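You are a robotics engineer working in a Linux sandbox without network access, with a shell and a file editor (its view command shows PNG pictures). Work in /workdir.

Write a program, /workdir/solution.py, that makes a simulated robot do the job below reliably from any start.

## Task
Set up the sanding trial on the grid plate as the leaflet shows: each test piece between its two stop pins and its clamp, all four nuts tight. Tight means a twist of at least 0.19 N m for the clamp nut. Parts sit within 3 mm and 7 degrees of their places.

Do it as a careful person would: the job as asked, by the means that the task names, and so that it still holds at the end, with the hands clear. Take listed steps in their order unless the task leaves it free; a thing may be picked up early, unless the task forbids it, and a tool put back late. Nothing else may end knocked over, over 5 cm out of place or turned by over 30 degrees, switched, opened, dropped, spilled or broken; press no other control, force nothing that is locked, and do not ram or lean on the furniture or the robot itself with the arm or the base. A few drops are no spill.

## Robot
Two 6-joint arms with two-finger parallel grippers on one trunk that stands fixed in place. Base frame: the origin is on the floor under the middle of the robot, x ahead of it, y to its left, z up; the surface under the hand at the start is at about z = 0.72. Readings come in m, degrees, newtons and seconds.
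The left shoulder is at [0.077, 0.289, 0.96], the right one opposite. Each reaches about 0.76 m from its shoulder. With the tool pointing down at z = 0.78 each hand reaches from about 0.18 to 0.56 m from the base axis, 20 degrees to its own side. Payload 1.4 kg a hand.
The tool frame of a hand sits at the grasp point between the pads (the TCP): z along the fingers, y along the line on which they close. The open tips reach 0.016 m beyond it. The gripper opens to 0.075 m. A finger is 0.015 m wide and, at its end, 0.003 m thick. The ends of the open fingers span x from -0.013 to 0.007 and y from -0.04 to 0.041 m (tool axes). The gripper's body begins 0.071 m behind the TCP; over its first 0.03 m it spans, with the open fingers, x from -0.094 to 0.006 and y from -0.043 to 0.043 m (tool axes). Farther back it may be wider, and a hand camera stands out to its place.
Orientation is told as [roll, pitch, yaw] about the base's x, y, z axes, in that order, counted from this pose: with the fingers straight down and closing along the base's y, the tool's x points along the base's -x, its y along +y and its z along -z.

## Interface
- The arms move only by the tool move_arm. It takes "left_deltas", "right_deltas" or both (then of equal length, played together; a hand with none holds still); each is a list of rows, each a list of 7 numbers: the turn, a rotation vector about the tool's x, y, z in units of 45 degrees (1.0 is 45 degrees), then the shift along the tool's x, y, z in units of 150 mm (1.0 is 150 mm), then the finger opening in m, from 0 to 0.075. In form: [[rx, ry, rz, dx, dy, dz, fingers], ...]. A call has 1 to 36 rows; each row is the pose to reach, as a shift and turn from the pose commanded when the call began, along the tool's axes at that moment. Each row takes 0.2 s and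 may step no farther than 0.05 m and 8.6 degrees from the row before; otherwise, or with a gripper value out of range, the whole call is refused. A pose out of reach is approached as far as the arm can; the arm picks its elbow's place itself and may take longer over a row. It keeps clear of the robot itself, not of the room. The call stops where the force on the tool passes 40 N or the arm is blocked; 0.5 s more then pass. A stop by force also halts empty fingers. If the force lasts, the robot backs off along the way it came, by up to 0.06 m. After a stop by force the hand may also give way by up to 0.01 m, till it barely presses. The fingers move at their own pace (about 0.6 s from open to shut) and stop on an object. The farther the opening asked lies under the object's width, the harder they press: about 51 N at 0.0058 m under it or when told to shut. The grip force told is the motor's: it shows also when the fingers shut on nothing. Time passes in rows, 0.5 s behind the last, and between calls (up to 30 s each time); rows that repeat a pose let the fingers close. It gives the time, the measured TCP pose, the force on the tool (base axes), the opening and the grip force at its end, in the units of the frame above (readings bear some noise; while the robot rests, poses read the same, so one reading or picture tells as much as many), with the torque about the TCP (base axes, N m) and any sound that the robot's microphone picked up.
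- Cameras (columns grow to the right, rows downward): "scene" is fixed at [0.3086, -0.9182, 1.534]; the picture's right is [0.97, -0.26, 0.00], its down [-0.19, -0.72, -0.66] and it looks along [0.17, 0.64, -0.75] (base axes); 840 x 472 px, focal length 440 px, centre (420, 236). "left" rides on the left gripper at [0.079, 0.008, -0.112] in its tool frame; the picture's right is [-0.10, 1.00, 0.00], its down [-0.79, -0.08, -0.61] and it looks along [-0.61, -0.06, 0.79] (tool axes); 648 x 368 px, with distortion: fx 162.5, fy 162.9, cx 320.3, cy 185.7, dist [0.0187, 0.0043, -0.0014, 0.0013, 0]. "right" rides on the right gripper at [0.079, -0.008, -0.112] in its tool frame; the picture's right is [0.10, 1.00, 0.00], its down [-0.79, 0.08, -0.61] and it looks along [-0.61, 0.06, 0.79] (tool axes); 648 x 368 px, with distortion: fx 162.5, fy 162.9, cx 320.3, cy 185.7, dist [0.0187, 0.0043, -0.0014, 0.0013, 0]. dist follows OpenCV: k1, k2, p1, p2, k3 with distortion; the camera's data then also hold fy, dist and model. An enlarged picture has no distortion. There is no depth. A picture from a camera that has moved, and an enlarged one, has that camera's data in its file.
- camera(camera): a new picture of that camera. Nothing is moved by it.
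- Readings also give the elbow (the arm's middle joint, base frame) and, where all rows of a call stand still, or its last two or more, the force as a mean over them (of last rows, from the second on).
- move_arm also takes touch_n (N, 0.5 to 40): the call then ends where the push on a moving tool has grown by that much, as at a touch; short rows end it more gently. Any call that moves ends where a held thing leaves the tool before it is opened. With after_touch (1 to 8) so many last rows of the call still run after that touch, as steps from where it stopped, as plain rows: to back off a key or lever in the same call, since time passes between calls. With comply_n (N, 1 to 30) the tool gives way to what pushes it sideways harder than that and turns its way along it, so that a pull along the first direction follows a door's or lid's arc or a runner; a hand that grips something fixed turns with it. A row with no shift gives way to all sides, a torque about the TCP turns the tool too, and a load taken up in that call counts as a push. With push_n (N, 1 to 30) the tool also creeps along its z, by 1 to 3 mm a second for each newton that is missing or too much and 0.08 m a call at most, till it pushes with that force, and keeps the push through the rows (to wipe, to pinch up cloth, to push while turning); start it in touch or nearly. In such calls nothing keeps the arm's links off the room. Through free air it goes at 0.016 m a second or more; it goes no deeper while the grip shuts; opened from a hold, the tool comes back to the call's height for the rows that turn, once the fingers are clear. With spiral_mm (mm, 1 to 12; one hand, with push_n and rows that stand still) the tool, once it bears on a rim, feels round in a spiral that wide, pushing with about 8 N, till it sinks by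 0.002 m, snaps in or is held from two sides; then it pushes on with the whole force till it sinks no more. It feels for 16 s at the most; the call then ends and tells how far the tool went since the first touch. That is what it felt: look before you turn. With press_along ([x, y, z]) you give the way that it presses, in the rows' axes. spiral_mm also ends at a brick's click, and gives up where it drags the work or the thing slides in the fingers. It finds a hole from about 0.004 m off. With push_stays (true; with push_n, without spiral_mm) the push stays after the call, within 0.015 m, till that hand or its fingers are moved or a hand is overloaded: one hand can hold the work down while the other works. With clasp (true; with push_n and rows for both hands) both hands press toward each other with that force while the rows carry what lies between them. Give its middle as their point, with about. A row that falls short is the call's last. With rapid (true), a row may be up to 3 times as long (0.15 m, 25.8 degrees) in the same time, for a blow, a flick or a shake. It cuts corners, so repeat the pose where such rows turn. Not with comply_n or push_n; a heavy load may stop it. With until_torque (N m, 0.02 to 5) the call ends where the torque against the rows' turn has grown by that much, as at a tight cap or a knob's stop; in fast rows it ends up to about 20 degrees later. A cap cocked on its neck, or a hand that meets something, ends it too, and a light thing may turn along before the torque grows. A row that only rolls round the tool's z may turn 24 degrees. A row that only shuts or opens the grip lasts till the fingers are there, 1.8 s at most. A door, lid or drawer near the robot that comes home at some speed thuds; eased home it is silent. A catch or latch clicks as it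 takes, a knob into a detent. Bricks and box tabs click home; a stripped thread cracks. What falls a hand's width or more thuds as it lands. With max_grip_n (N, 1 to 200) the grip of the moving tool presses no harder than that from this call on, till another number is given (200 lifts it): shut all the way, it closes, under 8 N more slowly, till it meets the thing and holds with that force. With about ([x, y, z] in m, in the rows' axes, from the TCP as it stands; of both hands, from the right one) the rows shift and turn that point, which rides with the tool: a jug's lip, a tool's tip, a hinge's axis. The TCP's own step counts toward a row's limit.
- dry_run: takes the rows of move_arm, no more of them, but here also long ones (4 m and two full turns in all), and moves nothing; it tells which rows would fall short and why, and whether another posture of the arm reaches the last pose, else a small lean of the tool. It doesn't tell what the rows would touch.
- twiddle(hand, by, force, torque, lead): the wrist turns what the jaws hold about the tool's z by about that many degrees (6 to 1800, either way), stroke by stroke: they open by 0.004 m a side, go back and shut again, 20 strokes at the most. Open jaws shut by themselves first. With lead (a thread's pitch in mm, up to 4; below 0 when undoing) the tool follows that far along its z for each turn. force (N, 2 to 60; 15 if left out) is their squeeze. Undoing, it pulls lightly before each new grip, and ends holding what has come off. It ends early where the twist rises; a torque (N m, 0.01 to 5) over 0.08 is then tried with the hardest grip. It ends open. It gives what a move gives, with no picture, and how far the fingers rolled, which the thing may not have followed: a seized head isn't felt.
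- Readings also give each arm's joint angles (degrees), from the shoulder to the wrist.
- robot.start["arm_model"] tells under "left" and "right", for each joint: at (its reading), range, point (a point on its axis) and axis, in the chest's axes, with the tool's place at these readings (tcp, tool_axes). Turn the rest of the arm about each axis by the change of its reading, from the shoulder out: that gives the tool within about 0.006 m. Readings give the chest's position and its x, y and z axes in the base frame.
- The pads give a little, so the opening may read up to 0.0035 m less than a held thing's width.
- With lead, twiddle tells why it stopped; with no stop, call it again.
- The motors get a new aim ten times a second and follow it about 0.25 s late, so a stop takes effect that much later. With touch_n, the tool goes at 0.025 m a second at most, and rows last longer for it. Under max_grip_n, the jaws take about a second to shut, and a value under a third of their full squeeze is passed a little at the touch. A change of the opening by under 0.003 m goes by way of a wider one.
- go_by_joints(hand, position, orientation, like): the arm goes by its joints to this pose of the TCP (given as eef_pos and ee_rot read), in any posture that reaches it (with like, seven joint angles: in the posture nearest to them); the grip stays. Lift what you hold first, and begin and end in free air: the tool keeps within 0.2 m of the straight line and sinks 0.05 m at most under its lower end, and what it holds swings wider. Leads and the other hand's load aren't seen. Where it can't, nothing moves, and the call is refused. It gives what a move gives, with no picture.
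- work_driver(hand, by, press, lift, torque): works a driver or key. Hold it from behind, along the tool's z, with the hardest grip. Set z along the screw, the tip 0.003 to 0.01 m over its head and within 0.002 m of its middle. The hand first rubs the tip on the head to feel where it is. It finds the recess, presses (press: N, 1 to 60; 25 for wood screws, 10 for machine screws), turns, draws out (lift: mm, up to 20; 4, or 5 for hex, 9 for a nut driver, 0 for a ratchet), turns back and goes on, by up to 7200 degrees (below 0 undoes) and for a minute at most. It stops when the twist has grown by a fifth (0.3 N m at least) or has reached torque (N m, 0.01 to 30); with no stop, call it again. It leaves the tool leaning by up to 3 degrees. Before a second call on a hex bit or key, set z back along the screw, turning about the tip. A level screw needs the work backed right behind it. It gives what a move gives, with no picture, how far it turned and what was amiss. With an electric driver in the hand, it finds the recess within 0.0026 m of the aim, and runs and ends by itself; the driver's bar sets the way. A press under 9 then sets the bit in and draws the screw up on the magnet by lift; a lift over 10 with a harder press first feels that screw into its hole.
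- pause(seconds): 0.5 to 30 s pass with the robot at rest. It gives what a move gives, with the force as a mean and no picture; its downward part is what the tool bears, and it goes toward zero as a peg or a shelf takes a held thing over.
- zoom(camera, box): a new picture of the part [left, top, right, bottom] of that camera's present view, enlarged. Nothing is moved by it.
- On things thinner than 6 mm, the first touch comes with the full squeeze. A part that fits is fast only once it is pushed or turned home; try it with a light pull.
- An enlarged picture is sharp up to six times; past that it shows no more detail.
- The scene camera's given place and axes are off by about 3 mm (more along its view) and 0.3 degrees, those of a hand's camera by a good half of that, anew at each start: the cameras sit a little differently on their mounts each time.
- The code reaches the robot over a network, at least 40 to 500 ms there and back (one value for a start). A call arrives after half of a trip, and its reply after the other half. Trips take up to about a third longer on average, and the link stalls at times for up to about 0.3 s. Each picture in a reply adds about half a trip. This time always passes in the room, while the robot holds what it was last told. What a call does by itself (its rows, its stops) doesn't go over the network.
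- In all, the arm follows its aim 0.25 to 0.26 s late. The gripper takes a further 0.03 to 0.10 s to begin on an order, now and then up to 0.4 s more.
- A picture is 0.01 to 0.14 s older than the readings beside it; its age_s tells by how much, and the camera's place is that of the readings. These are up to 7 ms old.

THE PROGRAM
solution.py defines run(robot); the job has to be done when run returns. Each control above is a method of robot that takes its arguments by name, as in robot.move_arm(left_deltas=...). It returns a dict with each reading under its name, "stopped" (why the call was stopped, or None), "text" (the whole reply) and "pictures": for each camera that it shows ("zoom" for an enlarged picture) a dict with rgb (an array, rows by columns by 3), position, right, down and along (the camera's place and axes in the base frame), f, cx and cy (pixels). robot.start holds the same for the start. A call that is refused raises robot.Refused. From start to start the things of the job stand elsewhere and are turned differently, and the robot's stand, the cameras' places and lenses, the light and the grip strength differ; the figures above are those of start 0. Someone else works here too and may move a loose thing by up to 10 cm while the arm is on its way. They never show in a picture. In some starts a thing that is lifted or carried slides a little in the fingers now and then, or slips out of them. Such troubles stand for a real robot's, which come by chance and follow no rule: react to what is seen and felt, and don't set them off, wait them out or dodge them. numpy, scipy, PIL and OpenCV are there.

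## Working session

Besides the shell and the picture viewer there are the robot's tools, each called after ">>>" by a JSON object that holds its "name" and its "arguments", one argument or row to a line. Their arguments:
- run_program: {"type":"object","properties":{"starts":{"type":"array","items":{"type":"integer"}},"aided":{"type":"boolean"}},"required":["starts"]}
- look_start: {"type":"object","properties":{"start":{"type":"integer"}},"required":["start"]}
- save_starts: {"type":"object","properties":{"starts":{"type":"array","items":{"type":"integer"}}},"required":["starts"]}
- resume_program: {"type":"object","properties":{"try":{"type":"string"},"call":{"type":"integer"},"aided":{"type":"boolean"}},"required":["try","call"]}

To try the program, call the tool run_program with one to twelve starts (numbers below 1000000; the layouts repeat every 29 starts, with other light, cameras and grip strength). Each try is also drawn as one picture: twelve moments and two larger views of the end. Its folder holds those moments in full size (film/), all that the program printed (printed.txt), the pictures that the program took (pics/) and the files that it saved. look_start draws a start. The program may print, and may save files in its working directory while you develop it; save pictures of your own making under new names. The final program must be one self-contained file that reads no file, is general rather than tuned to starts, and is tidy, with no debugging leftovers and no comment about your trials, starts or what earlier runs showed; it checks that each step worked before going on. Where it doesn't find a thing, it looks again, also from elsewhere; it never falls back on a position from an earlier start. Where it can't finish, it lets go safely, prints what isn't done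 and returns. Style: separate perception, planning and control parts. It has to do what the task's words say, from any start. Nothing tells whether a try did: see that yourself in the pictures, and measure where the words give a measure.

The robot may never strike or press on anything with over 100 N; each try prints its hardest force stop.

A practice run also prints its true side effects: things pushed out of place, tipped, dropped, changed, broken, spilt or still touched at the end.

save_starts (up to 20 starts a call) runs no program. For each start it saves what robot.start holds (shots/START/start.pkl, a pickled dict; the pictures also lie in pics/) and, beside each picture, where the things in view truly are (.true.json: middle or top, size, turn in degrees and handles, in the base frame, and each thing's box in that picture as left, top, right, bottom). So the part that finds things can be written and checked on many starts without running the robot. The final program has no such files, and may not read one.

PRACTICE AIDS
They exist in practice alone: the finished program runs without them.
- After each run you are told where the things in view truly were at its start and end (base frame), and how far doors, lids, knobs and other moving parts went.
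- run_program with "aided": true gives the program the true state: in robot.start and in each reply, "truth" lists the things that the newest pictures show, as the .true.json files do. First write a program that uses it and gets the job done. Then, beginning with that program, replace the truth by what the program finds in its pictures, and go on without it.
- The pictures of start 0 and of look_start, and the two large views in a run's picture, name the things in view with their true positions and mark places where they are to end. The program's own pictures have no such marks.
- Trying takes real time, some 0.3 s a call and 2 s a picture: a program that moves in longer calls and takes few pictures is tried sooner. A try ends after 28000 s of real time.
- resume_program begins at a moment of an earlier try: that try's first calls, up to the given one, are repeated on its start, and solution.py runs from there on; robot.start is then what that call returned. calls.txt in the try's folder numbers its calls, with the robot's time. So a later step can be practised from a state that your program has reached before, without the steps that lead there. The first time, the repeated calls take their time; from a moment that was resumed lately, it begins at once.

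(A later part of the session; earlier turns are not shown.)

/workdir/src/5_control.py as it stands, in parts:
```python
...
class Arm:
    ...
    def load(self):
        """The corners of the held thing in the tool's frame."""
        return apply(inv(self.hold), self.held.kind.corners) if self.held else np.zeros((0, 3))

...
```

>>> {"name": "run_program", "arguments": {
  "starts": [4,1,2,8,10,11]
}}

```text
start 4: the program ran to its end; ended at 1670 s after 1123 calls; force stops 0; side effects: none; picture: runs/034_start4/film.png
truly, at the start (base frame, m): beech test piece middle [0.342, -0.045, 0.734], turned -86.0 degrees; stop pin middle [0.528, -0.591, 0.743], turned -92.0 degrees; stop pin middle [0.527, -0.631, 0.743], turned -92.0 degrees; side clamp middle [0.288, -0.537, 0.725], turned -177.0 degrees; primed test piece middle [0.296, 0.097, 0.734], turned -48.0 degrees; stop pin middle [0.525, -0.671, 0.743], turned -92.0 degrees; stop pin middle [0.524, -0.711, 0.743], turned -92.0 degrees; side clamp middle [0.287, -0.653, 0.725], turned -80.0 degrees; brass test piece middle [0.651, -0.071, 0.734], turned -75.0 degrees; stop pin middle [0.568, -0.593, 0.743], turned -92.0 degrees; stop pin middle [0.567, -0.633, 0.743], turned -92.0 degrees; side clamp middle [0.386, -0.554, 0.725], turned -83.0 degrees; lacquered test piece middle [0.528, 0.036, 0.734], turned -153.0 degrees; stop pin middle [0.565, -0.673, 0.743], turned -92.0 degrees; stop pin middle [0.564, -0.713, 0.743], turned -92.0 degrees; side clamp middle [0.368, -0.661, 0.725], turned -76.0 degrees
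truly, at the end (base frame, m): beech test piece middle [0.44, -0.156, 0.75], turned -90.0 degrees; stop pin middle [0.512, -0.172, 0.738], turned -60.0 degrees; side clamp middle [0.347, -0.156, 0.741], turned -91.0 degrees; primed test piece middle [0.423, -0.251, 0.75], turned -91.0 degrees; stop pin middle [0.48, -0.268, 0.738], turned -45.0 degrees; stop pin middle [0.416, -0.365, 0.738], turned -44.0 degrees; side clamp middle [0.347, -0.349, 0.741], turned -92.0 degrees; brass test piece middle [0.391, -0.348, 0.75], turned -91.0 degrees; stop pin middle [0.416, -0.332, 0.738], turned -60.0 degrees; side clamp middle [0.348, -0.252, 0.741], turned -91.0 degrees; lacquered test piece middle [0.408, -0.443, 0.75], turned 90.0 degrees; stop pin middle [0.448, -0.428, 0.738], turned -75.0 degrees; stop pin middle [0.448, -0.46, 0.738], turned -45.0 degrees; side clamp middle [0.347, -0.445, 0.741], turned -92.0 degrees; clamp nut middle [0.338, -0.252, 0.754], turned 28.0 degrees; clamp nut middle [0.338, -0.348, 0.754], turned -37.0 degrees

start 1: the program ran to its end; ended at 1537 s after 1097 calls; force stops 0; side effects: none; picture: runs/034_start1/film.png
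truly, at the start (base frame, m): beech test piece middle [0.307, -0.005, 0.734], turned -79.0 degrees; stop pin middle [0.528, -0.524, 0.743], turned -74.0 degrees; stop pin middle [0.539, -0.563, 0.743], turned -74.0 degrees; side clamp middle [0.253, -0.501, 0.725], turned -156.0 degrees; primed test piece middle [0.312, 0.119, 0.734], turned -98.0 degrees; stop pin middle [0.55, -0.601, 0.743], turned -74.0 degrees; stop pin middle [0.56, -0.64, 0.743], turned -74.0 degrees; side clamp middle [0.256, -0.616, 0.725], turned 139.0 degrees; brass test piece middle [0.435, 0.041, 0.734], turned -118.0 degrees; stop pin middle [0.567, -0.514, 0.743], turned -74.0 degrees; stop pin middle [0.577, -0.552, 0.743], turned -74.0 degrees; side clamp middle [0.453, -0.509, 0.725], turned -71.0 degrees; lacquered test piece middle [0.447, 0.129, 0.734], turned 125.0 degrees; stop pin middle [0.588, -0.591, 0.743], turned -74.0 degrees; stop pin middle [0.599, -0.629, 0.743], turned -74.0 degrees; side clamp middle [0.33, -0.508, 0.725], turned 154.0 degrees
truly, at the end (base frame, m): beech test piece middle [0.44, -0.106, 0.75], turned -90.0 degrees; stop pin middle [0.512, -0.09, 0.738], turned -15.0 degrees; stop pin middle [0.512, -0.122, 0.738], turned -30.0 degrees; side clamp middle [0.347, -0.106, 0.741], turned -91.0 degrees; primed test piece middle [0.424, -0.202, 0.75], turned -90.0 degrees; stop pin middle [0.416, -0.282, 0.738], turned -45.0 degrees; stop pin middle [0.448, -0.378, 0.738], turned -60.0 degrees; side clamp middle [0.347, -0.299, 0.741], turned -91.0 degrees; brass test piece middle [0.391, -0.298, 0.75], turned -90.0 degrees; stop pin middle [0.48, -0.186, 0.738], turned -30.0 degrees; stop pin middle [0.48, -0.219, 0.738], turned -29.0 degrees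; side clamp middle [0.348, -0.394, 0.741], turned -91.0 degrees; lacquered test piece middle [0.408, -0.394, 0.75], turned 90.0 degrees; stop pin middle [0.416, -0.314, 0.738], turned -44.0 degrees; stop pin middle [0.448, -0.41, 0.738], turned -46.0 degrees; side clamp middle [0.348, -0.203, 0.741], turned -91.0 degrees

start 2: the program ran to its end; ended at 1775 s after 1101 calls; force stops 0; side effects: none; picture: runs/034_start2/film.png
truly, at the start (base frame, m): beech test piece middle [0.343, 0.046, 0.734], turned -92.0 degrees; stop pin middle [0.604, -0.483, 0.743], turned -80.0 degrees; stop pin middle [0.61, -0.522, 0.743], turned -80.0 degrees; side clamp middle [0.296, -0.439, 0.725], turned -88.0 degrees; primed test piece middle [0.345, 0.147, 0.734], turned -88.0 degrees; stop pin middle [0.617, -0.562, 0.743], turned -80.0 degrees; stop pin middle [0.624, -0.601, 0.743], turned -80.0 degrees; side clamp middle [0.335, -0.507, 0.725], turned -107.0 degrees; brass test piece middle [0.584, 0.075, 0.734], turned 30.0 degrees; stop pin middle [0.643, -0.476, 0.743], turned -80.0 degrees; stop pin middle [0.65, -0.515, 0.743], turned -80.0 degrees; side clamp middle [0.456, -0.431, 0.725], turned -95.0 degrees; lacquered test piece middle [0.456, 0.168, 0.734], turned -89.0 degrees; stop pin middle [0.656, -0.555, 0.743], turned -80.0 degrees; stop pin middle [0.663, -0.594, 0.743], turned -80.0 degrees; side clamp middle [0.504, -0.547, 0.725], turned -89.0 degrees
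truly, at the end (base frame, m): beech test piece middle [0.49, -0.055, 0.75], turned -90.0 degrees; stop pin middle [0.562, -0.073, 0.738], turned -44.0 degrees; stop pin middle [0.53, -0.136, 0.738], turned -45.0 degrees; side clamp middle [0.397, -0.056, 0.741], turned -91.0 degrees; primed test piece middle [0.474, -0.152, 0.75], turned -90.0 degrees; stop pin middle [0.466, -0.232, 0.738], turned -45.0 degrees; stop pin middle [0.466, -0.264, 0.738], turned -45.0 degrees; side clamp middle [0.397, -0.153, 0.741], turned -91.0 degrees; brass test piece middle [0.441, -0.249, 0.75], turned 90.0 degrees; stop pin middle [0.53, -0.168, 0.738], turned -45.0 degrees; stop pin middle [0.562, -0.04, 0.738], turned -30.0 degrees; side clamp middle [0.397, -0.248, 0.741], turned -91.0 degrees; lacquered test piece middle [0.458, -0.344, 0.75], turned -90.0 degrees; stop pin middle [0.498, -0.328, 0.738], turned -60.0 degrees; stop pin middle [0.498, -0.36, 0.738], turned -60.0 degrees; side clamp middle [0.398, -0.345, 0.741], turned -92.0 degrees

start 8: the program ran to its end; ended at 552 s after 432 calls; force stops 0; side effects: none; picture: runs/034_start8/film.png
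truly, at the start (base frame, m): beech test piece middle [0.264, 0.103, 0.734], turned 108.0 degrees; stop pin middle [0.516, -0.374, 0.743], turned -106.0 degrees; stop pin middle [0.505, -0.413, 0.743], turned -106.0 degrees; side clamp middle [0.235, -0.403, 0.725], turned -91.0 degrees; primed test piece middle [0.242, 0.225, 0.734], turned -76.0 degrees; stop pin middle [0.494, -0.451, 0.743], turned -106.0 degrees; stop pin middle [0.483, -0.49, 0.743], turned -106.0 degrees; side clamp middle [0.253, -0.467, 0.725], turned -158.0 degrees; brass test piece middle [0.536, 0.106, 0.734], turned 69.0 degrees; stop pin middle [0.554, -0.385, 0.743], turned -106.0 degrees; stop pin middle [0.543, -0.424, 0.743], turned -106.0 degrees; side clamp middle [0.361, -0.391, 0.725], turned -81.0 degrees; lacquered test piece middle [0.441, 0.107, 0.734], turned -65.0 degrees; stop pin middle [0.532, -0.462, 0.743], turned -106.0 degrees; stop pin middle [0.521, -0.501, 0.743], turned -106.0 degrees; side clamp middle [0.336, -0.489, 0.725], turned -101.0 degrees
truly, at the end (base frame, m): beech test piece middle [0.388, -0.006, 0.75], turned 90.0 degrees; side clamp middle [0.235, -0.403, 0.725], turned -91.0 degrees; primed test piece middle [0.372, -0.101, 0.75], turned -90.0 degrees; stop pin middle [0.43, -0.086, 0.738], turned -61.0 degrees; stop pin middle [0.43, -0.118, 0.738], turned -75.0 degrees; side clamp middle [0.253, -0.467, 0.725], turned -158.0 degrees; brass test piece middle [0.536, 0.106, 0.734], turned 69.0 degrees; stop pin middle [0.366, -0.182, 0.738], turned -75.0 degrees; stop pin middle [0.366, -0.215, 0.738], turned -75.0 degrees; side clamp middle [0.361, -0.391, 0.725], turned -81.0 degrees; lacquered test piece middle [0.441, 0.107, 0.734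], turned -65.0 degrees; stop pin middle [0.398, -0.278, 0.738], turned -90.0 degrees; stop pin middle [0.398, -0.31, 0.738], turned -75.0 degrees; side clamp middle [0.336, -0.489, 0.725], turned -101.0 degrees; clamp nut middle [0.204, -0.584, 0.728], turned -87.0 degrees; clamp nut middle [0.307, -0.604, 0.728], turned -96.0 degrees
Stopped: the left hand cannot reach [0.006 0.049 0.056]
Stopped: the left hand cannot reach [0.006 0.049 0.056]
Stopped: the left hand cannot reach [0.006 0.049 0.056]
Not done: primed test piece at B
Not done: brass test piece at C
Not done: lacquered test piece at D
Not done: clamp at A
Not done: clamp at B
Not done: clamp at C
Not done: clamp at D
Not done: nut at A
Not done: nut at B
Not done: nut at C
Not done: nut at D

start 10: the program ran to its end; ended at 2220 s after 1387 calls; force stops 0; side effects: none; picture: runs/034_start10/film.png
truly, at the start (base frame, m): beech test piece middle [0.38, 0.115, 0.734], turned -66.0 degrees; stop pin middle [0.606, -0.428, 0.743], turned -72.0 degrees; stop pin middle [0.618, -0.466, 0.743], turned -72.0 degrees; side clamp middle [0.33, -0.383, 0.725], turned -114.0 degrees; primed test piece middle [0.342, 0.239, 0.734], turned -90.0 degrees; stop pin middle [0.63, -0.505, 0.743], turned -72.0 degrees; stop pin middle [0.643, -0.543, 0.743], turned -72.0 degrees; side clamp middle [0.345, -0.477, 0.725], turned -67.0 degrees; brass test piece middle [0.607, 0.103, 0.734], turned -68.0 degrees; stop pin middle [0.644, -0.416, 0.743], turned -72.0 degrees; stop pin middle [0.656, -0.454, 0.743], turned -72.0 degrees; side clamp middle [0.439, -0.384, 0.725], turned -61.0 degrees; lacquered test piece middle [0.519, 0.204, 0.734], turned -72.0 degrees; stop pin middle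 [0.668, -0.492, 0.743], turned -72.0 degrees; stop pin middle [0.681, -0.53, 0.743], turned -72.0 degrees; side clamp middle [0.518, -0.465, 0.725], turned -12.0 degrees
truly, at the end (base frame, m): beech test piece middle [0.49, -0.006, 0.75], turned -90.0 degrees; side clamp middle [0.398, -0.007, 0.741], turned -91.0 degrees; primed test piece middle [0.474, -0.101, 0.75], turned -90.0 degrees; stop pin middle [0.466, -0.183, 0.738], turned -45.0 degrees; stop pin middle [0.562, 0.01, 0.738], turned -15.0 degrees; side clamp middle [0.398, -0.103, 0.741], turned -92.0 degrees; brass test piece middle [0.44, -0.198, 0.75], turned 90.0 degrees; stop pin middle [0.53, -0.118, 0.738], turned -29.0 degrees; stop pin middle [0.466, -0.214, 0.738], turned -45.0 degrees; side clamp middle [0.397, -0.198, 0.741], turned -92.0 degrees; lacquered test piece middle [0.458, -0.295, 0.75], turned -90.0 degrees; stop pin middle [0.498, -0.278, 0.738], turned -46.0 degrees; stop pin middle [0.498, -0.31, 0.738], turned -59.0 degrees; side clamp middle [0.397, -0.295, 0.741], turned -92.0 degrees; clamp nut middle [0.388, -0.006, 0.754], turned 89.0 degrees; clamp nut middle [0.388, -0.294, 0.754], turned 72.0 degrees

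start 11: the program ran to its end; ended at 1617 s after 1044 calls; force stops 0; side effects: none; picture: runs/034_start11/film.png
truly, at the start (base frame, m): beech test piece middle [0.265, 0.001, 0.734], turned -104.0 degrees; stop pin middle [0.46, -0.505, 0.743], turned -78.0 degrees; stop pin middle [0.469, -0.544, 0.743], turned -78.0 degrees; side clamp middle [0.218, -0.525, 0.725], turned -110.0 degrees; primed test piece middle [0.299, 0.156, 0.734], turned -69.0 degrees; stop pin middle [0.477, -0.583, 0.743], turned -78.0 degrees; stop pin middle [0.485, -0.622, 0.743], turned -78.0 degrees; side clamp middle [0.208, -0.618, 0.725], turned -73.0 degrees; brass test piece middle [0.482, 0.001, 0.734], turned -122.0 degrees; stop pin middle [0.499, -0.496, 0.743], turned -78.0 degrees; stop pin middle [0.508, -0.535, 0.743], turned -78.0 degrees; side clamp middle [0.358, -0.518, 0.725], turned -105.0 degrees; lacquered test piece middle [0.386, 0.046, 0.734], turned -94.0 degrees; stop pin middle [0.516, -0.575, 0.743], turned -78.0 degrees; stop pin middle [0.525, -0.614, 0.743], turned -78.0 degrees; side clamp middle [0.333, -0.595, 0.725], turned -94.0 degrees
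truly, at the end (base frame, m): beech test piece middle [0.39, -0.107, 0.75], turned -90.0 degrees; stop pin middle [0.462, -0.09, 0.738], turned -15.0 degrees; stop pin middle [0.43, -0.186, 0.738], turned 15.0 degrees; side clamp middle [0.298, -0.106, 0.741], turned -91.0 degrees; primed test piece middle [0.374, -0.203, 0.75], turned -90.0 degrees; stop pin middle [0.366, -0.282, 0.738], turned -45.0 degrees; stop pin middle [0.398, -0.378, 0.738], turned -61.0 degrees; side clamp middle [0.297, -0.298, 0.741], turned -90.0 degrees; brass test piece middle [0.34, -0.298, 0.75], turned -90.0 degrees; stop pin middle [0.462, -0.122, 0.738], turned 0.0 degrees; stop pin middle [0.43, -0.218, 0.738], turned -45.0 degrees; side clamp middle [0.298, -0.202, 0.741], turned -91.0 degrees; lacquered test piece middle [0.357, -0.394, 0.75], turned -90.0 degrees; stop pin middle [0.366, -0.314, 0.738], turned -46.0 degrees; stop pin middle [0.398, -0.41, 0.738], turned -45.0 degrees; side clamp middle [0.298, -0.394, 0.741], turned -91.0 degrees
```

```bash
cd /workdir && cat dev/sum.sh dev/seg.sh && dev/sum.sh 034 '!!|REFUSED|Trace' 170
```

```text
#!/bin/bash
# sum.sh RUN [pattern] : the main events of tries
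for d in /workdir/runs/$1*; do echo "== $d"; grep -E "${2:-STEP|!!|Trace|Error|REFUSED|>>}" $d/dbg.txt | sed 's/  */ /g' | cut -c1-${3:-150}; done
seg () 
{ 
    awk -v a=$2 -v b=$3 '{n=substr($1,2)+0} n>=a && n<=b' runs/$1/dbg.txt | grep -vE "${4:-move miss|plate |knows}" | sed 's/  */ /g' | cut -c1-150
}
seg "$@"
== /workdir/runs/034_start1
#945 1260s !! the right hand cannot reach [ 0.045 -0.449 0.022]
#950 1266s !! the nut is not where it was seen
#961 1279s !! the nut is not where it was seen
== /workdir/runs/034_start10
#420 536s !! the stop pin does not go into its place
#612 777s !! the primed test piece does not sit well
#702 910s !! the lacquered test piece is not where it was seen
== /workdir/runs/034_start11
#421 489s !! the clamp slipped out of the fingers
#437 507s !! the clamp slipped out of the fingers
== /workdir/runs/034_start2
== /workdir/runs/034_start4
#342 388s !! the primed test piece lies where no hand can take it
#382 426s !! the brass test piece lies where no hand can take it
#436 475s !! the lacquered test piece is not where it was seen
#444 496s !! the lacquered test piece is not where it was seen
== /workdir/runs/034_start8
#432 551s !! the left hand cannot reach [0.006 0.049 0.056]
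#432 551s !! the left hand cannot reach [0.006 0.049 0.056]
#432 551s !! the left hand cannot reach [0.006 0.049 0.056]
#432 551s !! the left hand cannot reach [0.006 0.049 0.056]
#432 551s !! the left hand cannot reach [0.006 0.049 0.056]
#432 551s !! the left hand cannot reach [0.006 0.049 0.056]
#432 551s !! the left hand cannot reach [0.006 0.049 0.056]
#432 551s !! the left hand cannot reach [0.006 0.049 0.056]
#432 551s !! the left hand cannot reach [0.006 0.049 0.056]
#432 551s !! the left hand cannot reach [0.006 0.049 0.056]
```

```bash
cd /workdir && dev/seg.sh 034_start8 405 432 'knows' 2>/dev/null || bash dev/seg.sh 034_start8 405 432 'knows' | head -60
```

```text
#405 525s plate [ 0.35 -0.76 -0.57 -0.09 -0.16 -0.05] sd [0.11 0.12 0.17] 0.9 13
#405 525s line up 7 [ 8.04 -12.63 3.16 -1.5 -3. 0.06] [-3.5 4. 4.1]
#406 527s move miss [ 0.2 -1.01 -2.16 0.34 -0.4 -0.1 ] way 15 [-5.4 7.1 1.8]
#407 527s plate [ 0.77 -0.28 0.5 -0.1 -0.12 0.07] sd [0.14 0.11 0.15] 1.0 14
#407 527s line up 3 [ 0.41 0.45 -0.36 -0.45 0.28 0.21] [-5.4 7.1 1.8]
#408 529s move miss [-1.21 0.25 2.8 -0.04 0.56 0.06] way 7 [-7.3 8.7 5.3]
#409 529s plate [ 0.24 0.78 -0.89 0.18 -0.01 0.04] sd [0.13 0.11 0.15] 0.91 13
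#410 529s hold [ 0.01 0.53 -0.9 -1.21 -2.98 -0.71] 0.94
#410 529s laid [ 2.39 -1.43 -2.7 -1.02 2.4 -0.79] [-7.3 8.7 5.3]
#411 532s move miss [ 0.35 -1.88 -11.78 -0.1 -0.24 0.53] way 15 [ 2.3 -2. -1.4]
#412 533s move miss [ 2.36 0.33 -2.56 0.66 -0.97 0.09] way 8 [ 0.7 0.1 -1.8]
#413 533s plate [ 0.22 -1.29 0.91 -0.24 -0.13 -0.05] sd [0.16 0.12 0.17] 1.0 15
#413 533s line up 7 [-2.53 -2.13 -3.53 -0.88 0.82 -0.07] [ 0.7 0.1 -1.8]
#414 535s move miss [ 0.46 1.09 -1.19 0.23 -0.58 -0.28] way 3 [ 3.8 -6.7 -0.9]
#415 535s plate [ 0.52 -0.67 0.8 -0.16 -0.11 0.02] sd [0.14 0.12 0.16] 0.96 13
#415 535s line up 3 [-0.36 -1.73 -1.17 -0.34 0.49 0.34] [ 3.8 -6.7 -0.9]
#416 536s move miss [ 0.9 0.61 0.3 0.27 -0.27 0.05] way 2 [-3.3 3.5 -0.7]
#417 536s plate [-0.32 0.08 -0.27 0.06 0.05 -0.02] sd [0.14 0.11 0.16] 1.0 12
#417 536s line up 0 [-1.41 -0.58 -0.65 -0.19 0.33 -0.04] [-3.3 3.5 -0.7]
#418 538s move miss [ 0.77 0.64 -1.23 0.18 -0.24 0.21] way 2 [ 2.9 -2.9 0.3]
#419 538s plate [ 0.44 -0.49 0.31 -0.11 -0.09 0.03] sd [0.14 0.11 0.14] 1.0 13
#419 538s line up -0.7 [-0.39 -1.19 2.21 -0.28 0.17 -0.15] [ 2.9 -2.9 0.3]
#420 540s move miss [ 1.64 -0.67 7.6 -0.28 -0.53 0.17] way 9 [-1.3 2.8 -1.6]
#421 540s plate [ 0.02 -0.3 0.35 -0.05 -0.03 -0.03] sd [0.14 0.12 0.16] 0.97 15
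#421 540s line up 7 [ -1.9 0.73 -14.24 0.24 0.52 -0.14] [-1.3 2.8 -1.6]
#422 542s move miss [-1.68 1.01 -6. 0.47 0.47 -0.22] way 12 [ 2.1 -2.7 1.7]
#423 542s plate [ 0.29 -0.73 0.14 -0.13 -0.09 -0. ] sd [0.13 0.11 0.16] 0.97 13
#423 542s line up 3 [ 1.7 -2.32 2.93 -0.59 -0.55 0.12] [ 2.1 -2.7 1.7]
#424 544s move miss [-1.28 1.31 -0.54 -0.15 0.09 -0.15] way 4 [-3.4 4.9 -1.2]
#425 544s plate [ 0.12 -0.38 0.44 -0.08 -0.04 -0.02] sd [0.13 0.11 0.16] 1.0 14
#425 544s line up 0 [ 1.3 -1.2 0.82 0.13 -0.08 0.11] [-3.4 4.9 -1.2]
#426 546s move miss [-0.43 -0.2 -1.94 -0. 0.23 -0.11] way 2 [ 0. -0.5 -0.4]
#427 546s plate [ 0.41 -0.43 0.24 -0.08 -0.07 0.01] sd [0.13 0.11 0.15] 1.0 14
#427 546s line up -0.7 [ 0.87 -0.28 2.82 -0.07 -0.3 0.09] [ 0. -0.5 -0.4]
#428 548s move miss [-0.97 0.46 1.38 0.24 0.39 0.01] way 4 [-3.9 3.4 0.2]
#429 548s plate [ 0.78 0.22 -0.47 0.01 -0.04 0.09] sd [0.14 0.12 0.15] 1.0 14
#430 548s hold [ 0.05 0.02 -0.1 0.06 -0.13 -0.05] 0.95
#430 548s laid [ 2.27 -0.42 -0.07 -0.13 -0.26 0.04] [-3.9 3.4 0.2]
#432 551s !! the left hand cannot reach [0.006 0.049 0.056]
#432 551s STEP primed test piece B
#432 551s !! the left hand cannot reach [0.006 0.049 0.056]
#432 551s STEP primed test piece B
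#432 551s !! the left hand cannot reach [0.006 0.049 0.056]
#432 551s STEP primed test piece B
#432 551s !! the left hand cannot reach [0.006 0.049 0.056]
#432 551s STEP primed test piece B
#432 551s !! the left hand cannot reach [0.006 0.049 0.056]
#432 551s STEP primed test piece B
#432 551s !! the left hand cannot reach [0.006 0.049 0.056]
#432 551s STEP primed test piece B
#432 551s !! the left hand cannot reach [0.006 0.049 0.056]
#432 551s STEP primed test piece B
#432 551s !! the left hand cannot reach [0.006 0.049 0.056]
#432 551s STEP primed test piece B
#432 551s !! the left hand cannot reach [0.006 0.049 0.056]
#432 551s STEP primed test piece B
#432 551s !! the left hand cannot reach [0.006 0.049 0.056]
```

View /workdir/runs/034_start8/film.png

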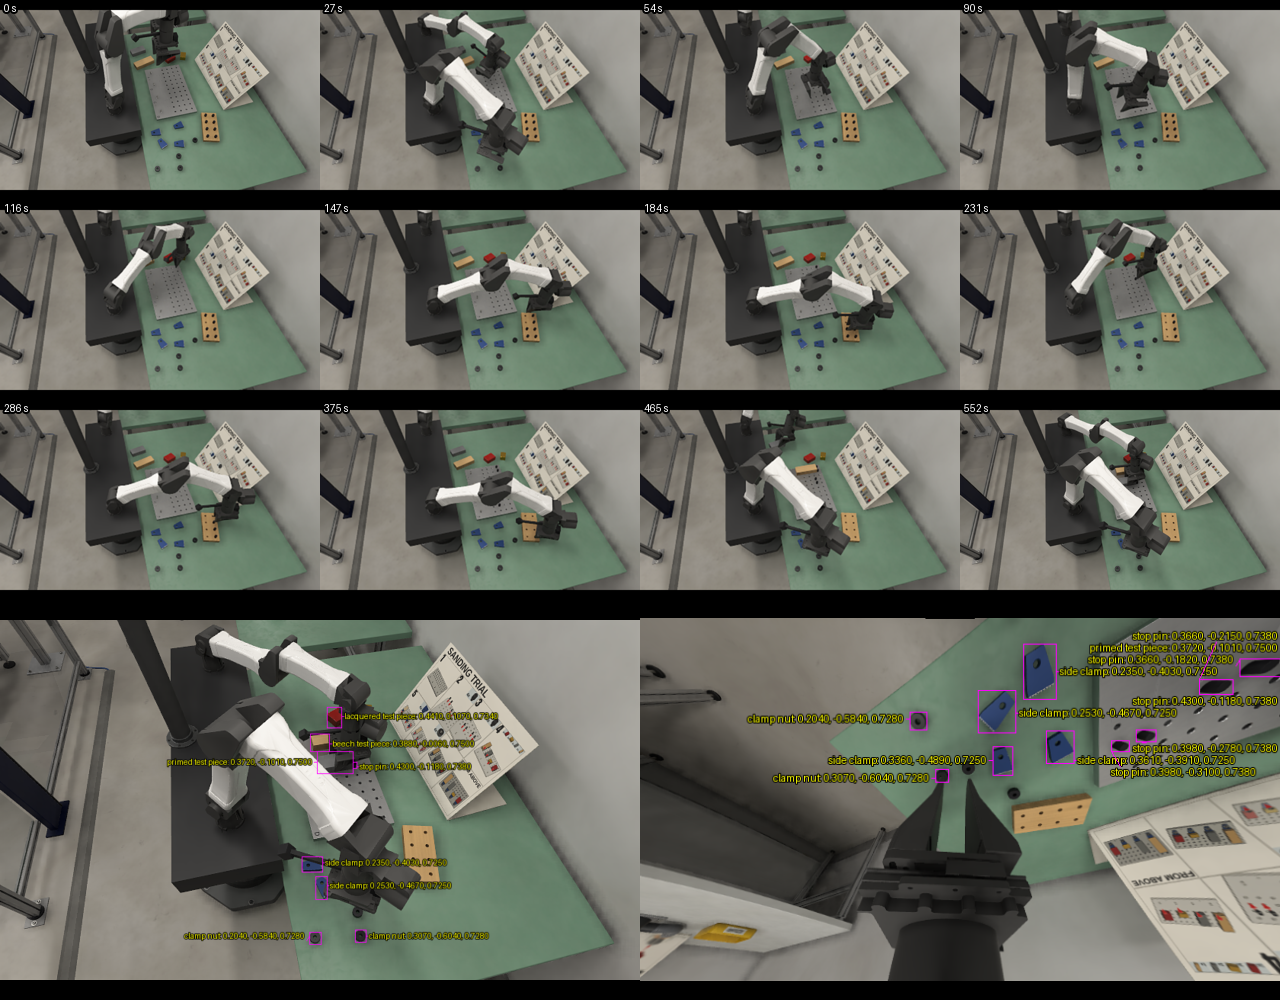

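```bash
cd /workdir && cat dev/show.py | head -40; python3 - <<'E'
import pickle
f=open('runs/034_start8/calls.pkl','rb'); L=[]
while True:
    try: L.append(pickle.load(f))
    except EOFError: break
print([ (j['range'] if isinstance(j,dict) else j) for j in [L[0]['arm_model']['left']]])
for i in (395,400,404,406,411,420,428,431,432):
    n,k,r=L[i]; print(i,n,r['left_joint angles'],r['left_eef_pos'],r['left_ee_rot'])
E
grep -E "leg" runs/034_start8/dbg.txt | tail -2
```

```text
"""show.py RUN call call ... : replays a try with its own source and draws the fits made on these pictures."""
import sys; sys.path.insert(0,'/workdir/dev')
from replay import *
import io, contextlib
def collect(folder, want, current="current" in sys.argv):
    m = program() if current else program(source=folder + "/solution.py")
    got = {}; m.DEBUG["out"] = open("/tmp/show.txt", "w")
    look, refine = m.Arm.look, m.refine
    def look2(self, *a, **k):
        v = look(self, *a, **k); v.n = m.DEBUG["n"]
        if want(v.n): got[v.n] = {"view": v, "fits": [], "tool": self.pose, "opening": self.opening, "arm": self}
        return v
    def refine2(view, thing, *a, **k):
        r = refine(view, thing, *a, **k)
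        if getattr(view, "n", None) in got: got[view.n]["fits"].append((view, m.Thing(thing.kind, thing.pose.copy()), m.Thing(r.kind, r.pose.copy(), r.score)))
        return r
    m.Arm.look, m.refine = look2, refine2
    return m, got
if __name__ == "__main__":
    folder = sorted(glob.glob("/workdir/runs/" + sys.argv[1] + "*"))[0]; calls = [int(a) for a in sys.argv[2:] if a.isdigit()]
    m, got = collect(folder, lambda n: n in calls)
    with contextlib.redirect_stdout(io.StringIO()):
        try: m._run(Replay(folder, m.DEBUG, stop=max(calls)))
        except (End, m.Trouble) as e: pass
    ims = []
    for n in calls:
        if n not in got: print("no picture at", n); continue
        g = got[n]; v = g["view"]; im = draw(v, [], gamma=.65)
        if "raw" not in sys.argv:
            hid = g["fits"][-1][0].hidden if len(g["fits"]) == 1 else v.hidden
            cv2.drawContours(im, cv2.findContours(hid, cv2.RETR_LIST, cv2.CHAIN_APPROX_NONE)[0], -1, (0, 200, 255), 1)
            for vv, a, b in g["fits"]:
                draw(vv, a.solids, im, colour=(255, 255, 0)); draw(vv, b.solids, im, colour=(255, 0, 255) if b.score > .55 else (255, 0, 0))
        if "studs" in sys.argv: draw(v, [t.solids[0] for t in m.Bench().studs], im, colour=(0, 255, 0))
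        cv2.putText(im, str(n) + (" %.2f" % g["fits"][0][2].score if len(g["fits"]) == 1 else ""), (5, 20), 0, 0.7, (255, 255, 0), 2); ims.append(im)
    sheet(ims, 2 if len(ims) > 1 else 1, "show")
[[[-148.0, 173.0], [-88.0, 118.0], [0.0, 0.0], [2.0, 175.0], [-88.0, 88.0], [2.0, 178.0], [-118.0, 118.0]]]
#342 448s       leg left [-60. 360. -16.   0.   0. -30.] cost 3.9 tilts [-20, -20] yaws 14 -30 width 50 64
#362 478s       leg left final cost 0.3 tilts [10, 10] yaws -30 0 width 50 64Traceback (most recent call last):
  File "<stdin>", line 8, in <module>
KeyError: 'left_joint angles'
```

```bash
cd /workdir && bash dev/seg.sh 034_start1 925 965 | head -70; bash dev/seg.sh 034_start4 325 450 'move miss|plate |knows|line up|settle|hold|spot' | head -60
```

```text
#925 1232s twist -115 [0. 0.34 0.01] [1. 0.6 3. ]
#925 1232s stroke False 0.7 [ 0.08 -0.15 -0.33 0.09 0.25] [1. 0.6 3. ] 0.0229
#930 1242s measured nut [-0.05 -0.53 -0.01 0.03 0.03 -0. ] 0.6
#931 1243s settle [ 0.78 0.06 1.06 -0.05 -0.25 0.04] [-1.6 -0.2 0.5]
#932 1244s settle [ 0.19 -0.76 0.51 -0.18 0.01 -0.27] [ 0. -0.6 -0.4]
#934 1246s twist 115 [-0.06 -0.3 0.06] [-4.6 -0.6 2.3]
#935 1250s >> move_arm ['stopped in row 11 (right hand): the torque grew by the amount asked; the commanded pose is now the measured one']
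#935 1250s twist 55 [-0.23 -0.09 0.01] [ 7.8 0.4 -1.2]
#936 1251s twist 53 [0.06 0.01 0.32] [-5.2 0.3 1.6]
#937 1252s twist 49 [-0.09 0.04 0.49] [-2.2 1.2 0.4]
#937 1252s stroke True 0.0 [ 0.1 0.15 -0.96 0.05 0.3 ] [-2.2 1.2 0.4] 0.0233
#939 1254s STEP nut D
#940 1256s leg right final cost 2.5 tilts [20, 20] yaws -45 -15 width 25 39
#945 1260s spot [ 4.85 -4.95 0.74 -0.03 -0.03 -0. ] 0.91 z -15.3
#945 1260s !! the right hand cannot reach [ 0.045 -0.449 0.022]
#945 1260s STEP nut D
#945 1260s leg right final cost 2.9 tilts [-20, -20] yaws 75 0 width 25 39
#950 1266s spot [-2. 3.81 -1.94 0.04 0. 0. ] 0.52 z -17.2
#950 1266s !! the nut is not where it was seen
#950 1266s STEP nut D
#956 1276s leg right final cost 3.6 tilts [20, 20] yaws -30 -15 width 25 39
#956 1276s leg right final cost 3.7 tilts [20, 20] yaws -45 -15 width 25 39
#961 1279s spot [ 0.95 -0.14 -0.58 -0.01 0. 0. ] 0.1 z -16.6
#961 1279s !! the nut is not where it was seen
#961 1279s STEP nut D
#337 383s laid [ 0.01 0.36 -0.47 0.09 0.23 0.01] [-2.5 0. 0. ]
#342 388s measured beech test piece [ 0.75 0.25 -0.07 0. 0.05 0.08] 0.86
#342 388s STEP primed test piece B
#342 388s !! the primed test piece lies where no hand can take it
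#342 388s STEP primed test piece B
#344 392s leg right final cost 0.0 tilts [0, 0] yaws 42 0 width 50 64
#354 400s closed 0.0495 [2.2 2.6 1. ]
#356 404s lifted 0.0495 [ 0.1 -0.1 -2. ]
#369 415s laid [ 2.34 0.43 -0.03 0.11 -0.66 0.11] [0.5 0.9 1.4]
#377 421s laid [ 0.25 -0.28 -0.56 -0.03 -0.39 -0.1 ] [-1.3 0.7 1.2]
#382 426s measured primed test piece [-0.15 0.27 -0.07 0.01 0.03 0.29] 0.73
#382 426s STEP brass test piece C
#382 426s !! the brass test piece lies where no hand can take it
#382 426s STEP brass test piece C
#384 429s leg right final cost 1.9 tilts [35, 35] yaws 16 0 width 50 64
#397 440s closed 0.0498 [3.6 1. 1.4]
#399 444s lifted 0.0498 [-1.7 -0.8 -4.8]
#426 466s laid [-2.04 0.12 0.13 0.02 1.21 0.12] [-1.4 -0.5 -1.7]
#431 470s measured brass test piece [ 0.84 -0.02 -0.39 0.01 0.03 -0.91] 0.79
#431 470s STEP lacquered test piece D
#431 470s leg right final cost 2.6 tilts [20, 20] yaws 27 -90 width 68 75
#436 475s !! the lacquered test piece is not where it was seen
#436 475s STEP lacquered test piece D
#440 490s leg right final cost 1.9 tilts [0, 0] yaws -61 0 width 50 64
#444 496s !! the lacquered test piece is not where it was seen
#444 496s STEP lacquered test piece D
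#444 496s leg right final cost 3.9 tilts [30, 30] yaws 27 -90 width 68 75
```

```bash
cd /workdir && bash dev/seg.sh 034_start4 0 75 'move miss' | head -90; bash dev/seg.sh 034_start4 342 346 'move miss'; bash dev/seg.sh 034_start4 382 386 'move miss';  bash dev/seg.sh 034_start4 431 450 'move miss'
```

```text
#3 4s mount [ 80.03 6.65 -118.87 -28. -30.6 91.9 ] 0.8
#4 4s plate at [ 352. -248. 736. 0. 0. -6.]
#4 4s plate [46.9 2. 13.68 -0.57 9.24 -1.69] sd [5.02 1.46 3.7 ] 0.47 4
#6 7s plate at [ 376. -260. 736. 0. 0. -8.]
#6 7s plate [ 28.4 -16.89 -4.91 2.14 4.86 2.99] sd [1.57 1.91 1.81] 0.67 6
#8 10s plate at [ 328. -208. 736. 0. 0. -4.]
#8 10s plate [ 72.27 -32.15 -22.72 -0.74 7.04 -3.06] sd [1.8 1.05 2.42] 0.49 12
#10 14s plate at [ 368. -256. 736. 0. 0. -8.]
#10 14s plate [ 29.11 -26.39 -9. 3.38 3.43 3.13] sd [1.08 1.55 1.34] 0.59 12
#12 17s plate at [ 360. -180. 736. 0. 0. -6.]
#12 17s plate [ 29.67 -95.75 -20.32 4.57 5.23 2.18] sd [0.63 0.4 0.73] 0.98 44
#14 20s plate [-10.56 13.61 4.04 -0.61 0.04 0.03] sd [0.81 0.6 0.8 ] 0.1 18
#16 23s plate [-1.14 2.21 -0.46 0.13 0.08 0.01] sd [1.12 1.08 1.42] 0.27 9
#18 26s plate [ 1.22 0.48 -0.68 -0.13 -0.07 0.12] sd [1.57 1.1 1.75] 0.12 3
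#20 29s plate [ 0.23 -1.67 0.91 -0.39 -0.16 -0.09] sd [1.73 0.96 0.9 ] 0.21 0
#20 29s knows beech test piece [333.96 -66.98 722.24 1.2 0.9 -7.7 ] 0.84
#20 29s knows primed test piece [318.84 85.24 725.9 1.5 0.5 29.6 ] 0.84
#20 29s knows beech test piece [ 313.14 -109.08 721.56 1.3 0.9 -6.4 ] 0.69
#20 29s knows primed test piece [286.93 63.71 725.87 1.5 0.5 30.3 ] 1.0
#20 29s knows brass test piece [ 624.95 -112.51 716.93 1.4 0.7 10.2 ] 0.83
#20 29s knows lacquered test piece [530.75 17.14 721.25 1.7 -0.6 104.7 ] 0.91
#23 37s mount [ 77.16 -8.89 -117.9 -29.9 -27. 81.1 ] 0.72
#24 37s plate at [ 416. -280. 736. 0. 0. 0.]
#24 37s plate [ -1.51 -15.45 1.52 1.93 -0.42 1.52] sd [0.83 0.86 0.7 ] 0.82 41
#26 40s plate [-8.17 -8.44 -1.5 -0.9 0.14 0.06] sd [0.33 0.2 0.28] 0.84 43
#28 45s plate [-1.77 -0.13 0.16 -0.62 -0.08 -0.02] sd [0.31 0.22 0.23] 0.62 25
#30 49s plate [-1.96 -0.01 0.71 -0.06 -0.08 0.09] sd [0.15 0.1 0.11] 0.96 39
#32 53s plate [-0.31 -0.61 0.12 0.17 0.21 0.06] sd [0.21 0.23 0.22] 0.95 22
#34 57s plate [-0.01 -0.04 0.57 0.02 0.23 0.03] sd [0.2 0.13 0.25] 0.56 34
#36 60s plate [ 0.21 0.14 0.22 0.07 -0.03 -0.07] sd [0.44 0.4 0.33] 0.83 43
#38 64s plate [-0.21 0.64 -0.04 0.04 -0.01 -0.01] sd [0.42 0.34 0.42] 0.67 41
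#40 67s plate [ 0.08 0.21 0.23 -0.03 -0.03 0.01] sd [0.35 0.23 0.43] 0.86 28
#42 70s plate [ 0.05 -0.5 -0.14 -0.08 -0.02 0.06] sd [0.54 0.28 0.63] 0.7 23
#44 74s plate [-0. -0.66 0.34 0.05 -0.02 -0.09] sd [0.29 0.27 0.26] 0.79 28
#46 78s plate [-0.16 -0.07 0.1 -0.01 0.02 -0.03] sd [0.36 0.26 0.44] 0.68 11
#46 78s knows primed test piece [275.33 42.48 730.31 0.4 1.1 41.8 ] 0.84
#46 78s knows primed test piece [248.69 14.69 730.88 0.4 1.1 42.5 ] 1.0
#46 78s knows brass test piece [616.29 -86.3 723.37 0.2 1.2 22.4 ] 0.83
#46 78s knows lacquered test piece [514.45 32.76 725.35 1.2 0.8 117.1 ] 0.86
#46 78s knows clamp [ 269.2 -537.01 721.85 -0.9 0.9 -86.6 ] 0.83
#46 78s knows nut [ 437.78 -582.83 721.21 -0.1 1.2 -0.5 ] 0.83
#46 78s knows beech test piece [328.81 -45.36 729.28 -0. 1.2 3.9 ] 0.98
#46 78s knows primed test piece [283.69 95.16 730.08 0.4 1.1 41.5 ] 1.0
#46 78s knows clamp [ 264.92 -655.44 722.04 0.1 1.2 9.9 ] 0.93
#46 78s knows clamp [ 365.52 -557.93 719.91 0. 1.2 7.2 ] 0.87
#46 78s knows nut [ 251.57 -726.95 725.15 -0. 1.2 -0.5 ] 0.75
#46 78s knows nut [ 345.04 -730.93 723.24 -0. 1.2 -0.5 ] 0.88
#46 78s knows primed test piece [ 635.53 -531.66 723.33 0.8 1. 82.2 ] 0.76
#46 78s knows pin rack [ 527.85 -656.38 722.15 -0.1 1.2 -2.5 ] 0.82
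#46 78s knows stop pin [ 542.78 -716.3 734.35 -0.1 1.2 -2.8 ] 1.0
#46 78s knows nut [ 428.11 -641.13 721.46 -0. 1.2 -0.5 ] 0.83
#46 78s knows clamp [ 347.22 -664.34 720.34 0.1 1.2 13.9 ] 0.62
#46 78s knows stop pin [ 509.08 -594.92 734.98 -0.1 1.2 -2.5 ] 0.94
#46 78s knows stop pin [ 507.39 -634.81 735.04 -0.1 1.2 -2.5 ] 0.9
#46 78s knows stop pin [ 548.95 -596.52 734.16 -0.1 1.2 -2.5 ] 1.0
#46 78s knows brass test piece [637.47 -76.01 722.92 0.1 1.2 16.8 ] 0.77
#46 78s STEP stop pin A
#46 78s leg right final cost 0.4 tilts [20, 20] yaws -32 15 width 13 27
#50 82s plate [-0.32 -0.87 0.03 -0.07 -0.02 -0.07] sd [0.43 0.3 0.58] 1.0 1
#51 82s spot [ 0.29 -0.25 -0.45 0.02 -0.01 0. ] 0.81 z 4.6
#53 85s spot [ 0.03 0.35 0.44 0.04 -0.01 0. ] 0.84 z 5.0
#54 86s settle [ 0.41 0.97 0.23 -0.17 -0.24 -0.17] [ 0.1 -0.4 0.7]
#55 86s spot [ 0.06 0.84 -0. 0.02 -0.01 0. ] 0.87 z 5.0
#56 88s closed 0.0114 [ 3.5 -2.3 0.7]
#57 88s hold [-0.83 -0.09 -0.78 0.28 0.23 -0.12] 0.9
#58 91s lifted 0.0114 [-0.8 1. -1.7]
#60 95s plate [ 0.45 -0.37 0.51 0.01 -0.08 -0. ] sd [0.17 0.13 0.25] 0.98 15
#61 95s hold [ 0.93 -0.11 -1.5 -0. 0.66 -0.11] 0.82
#63 98s plate [-0.02 -0.46 -0.07 -0.02 0.02 -0.05] sd [0.15 0.1 0.21] 1.0 13
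#63 98s line up 7 [ 0.47 -0.43 -6.53 0.09 -0.14 -0.15] [-0.3 0.4 0.9]
#65 99s plate [ 0.25 -0.01 -0.2 0.01 -0.05 0.02] sd [0.14 0.1 0.19] 0.98 13
#65 99s line up 3 [ 0.17 0.27 -1.35 0.07 -0.1 -0.14] [-0.1 0.4 0.7]
#66 102s sink 4 [ 0.36 -0.19 4.36 0.06 -0.01 0.07] [-1.2 -0.2 0.5]
#67 103s sink -3 [ 0.53 -0.18 0.47 0.06 -0.01 0.06] [0.9 0.2 3.3]
#71 108s plate [ 0.11 -0.15 0.55 -0.01 -0.06 -0.02] sd [0.15 0.11 0.21] 0.98 14
#72 108s measured stop pin [ 0.62 -0.43 0.3 0.05 0.01 0. ] 0.79
#72 108s STEP stop pin A
#72 108s leg right final cost 0.5 tilts [20, 20] yaws -32 0 width 13 27
#342 388s measured beech test piece [ 0.75 0.25 -0.07 0. 0.05 0.08] 0.86
#342 388s STEP primed test piece B
#342 388s !! the primed test piece lies where no hand can take it
#342 388s STEP primed test piece B
#344 392s plate [ 0.25 0.34 0.09 0.07 -0.05 -0.02] sd [0.52 0.25 0.46] 1.0 0
#344 392s knows primed test piece [-118.48 397.89 -2.01 -0. -0. 42. ] 0.89
#344 392s knows primed test piece [ 238.33 -226.38 -1.99 0. -0. 82.8 ] 0.76
#344 392s leg right final cost 0.0 tilts [0, 0] yaws 42 0 width 50 64
#382 426s measured primed test piece [-0.15 0.27 -0.07 0.01 0.03 0.29] 0.73
#382 426s STEP brass test piece C
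#382 426s !! the brass test piece lies where no hand can take it
#382 426s STEP brass test piece C
#384 429s plate [0. 0. 0. 0. 0. 0.] sd [0.59 0.77 0.72] 0.0 0
#384 429s knows brass test piece [235.98 228.54 -2.1 0. -0. 15.6 ] 0.81
#384 429s leg right final cost 1.9 tilts [35, 35] yaws 16 0 width 50 64
#431 470s measured brass test piece [ 0.84 -0.02 -0.39 0.01 0.03 -0.91] 0.79
#431 470s STEP lacquered test piece D
#431 470s leg right final cost 2.6 tilts [20, 20] yaws 27 -90 width 68 75
#435 475s plate [-0.27 0.56 -0.1 0.05 0. 0.05] sd [0.63 0.61 0.61] 0.0 0
#436 475s spot [-0.1 -1.87 -5.35 0.01 -0.01 2.59] 0.21 z -21.2
#436 475s !! the lacquered test piece is not where it was seen
#436 475s STEP lacquered test piece D
#439 486s plate [-1.27 0.14 0.53 -0.01 -0.03 -0.07] sd [1.09 1.1 1.41] 0.4 3
#439 486s knows clamp [ 190.51 -479.6 705.85 0.2 1.7 -98.7 ] 0.83
#439 486s knows nut [ 346.49 -559. 704.55 1.2 1. -12.7 ] 0.82
#439 486s knows clamp [ 161.31 -594.43 703.67 1.3 0.8 -2.3 ] 0.93
#439 486s knows clamp [ 280.24 -520.36 703.64 1.3 0.9 -5. ] 0.87
#439 486s knows nut [ 133.14 -661.55 705.33 1.2 1. -12.7 ] 0.75
#439 486s knows nut [ 223.67 -685.16 703.48 1.2 1. -12.7 ] 0.88
#439 486s knows primed test piece [ 549.7 -551.79 708.02 1.6 -0.1 70. ] 0.76
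#439 486s knows pin rack [ 415.48 -650.55 704.1 1.2 1. -14.4 ] 0.86
#439 486s knows nut [ 324.13 -614.96 703.56 1.2 1. -12.7 ] 0.82
#439 486s knows clamp [ 239.88 -620.49 701.92 1.3 0.8 1.7 ] 0.62
#439 486s knows lacquered test piece [527.83 -24.49 720.34 1.7 -0.6 106.6 ] 0.89
#440 490s leg right final cost 1.9 tilts [0, 0] yaws -61 0 width 50 64
#444 496s plate [ 0.16 1.26 -0.2 0.14 -0.15 0.03] sd [0.64 0.55 0.55] 0.43 0
#444 496s !! the lacquered test piece is not where it was seen
#444 496s STEP lacquered test piece D
#444 496s leg right final cost 3.9 tilts [30, 30] yaws 27 -90 width 68 75
#448 501s plate [0. 0. 0. 0. 0. 0.] sd [0.65 0.7 0.64] 0.0 0
#449 501s spot [-0.14 -0.16 -0.16 -0.01 0.01 -0.06] 1.0 z -16.2
```

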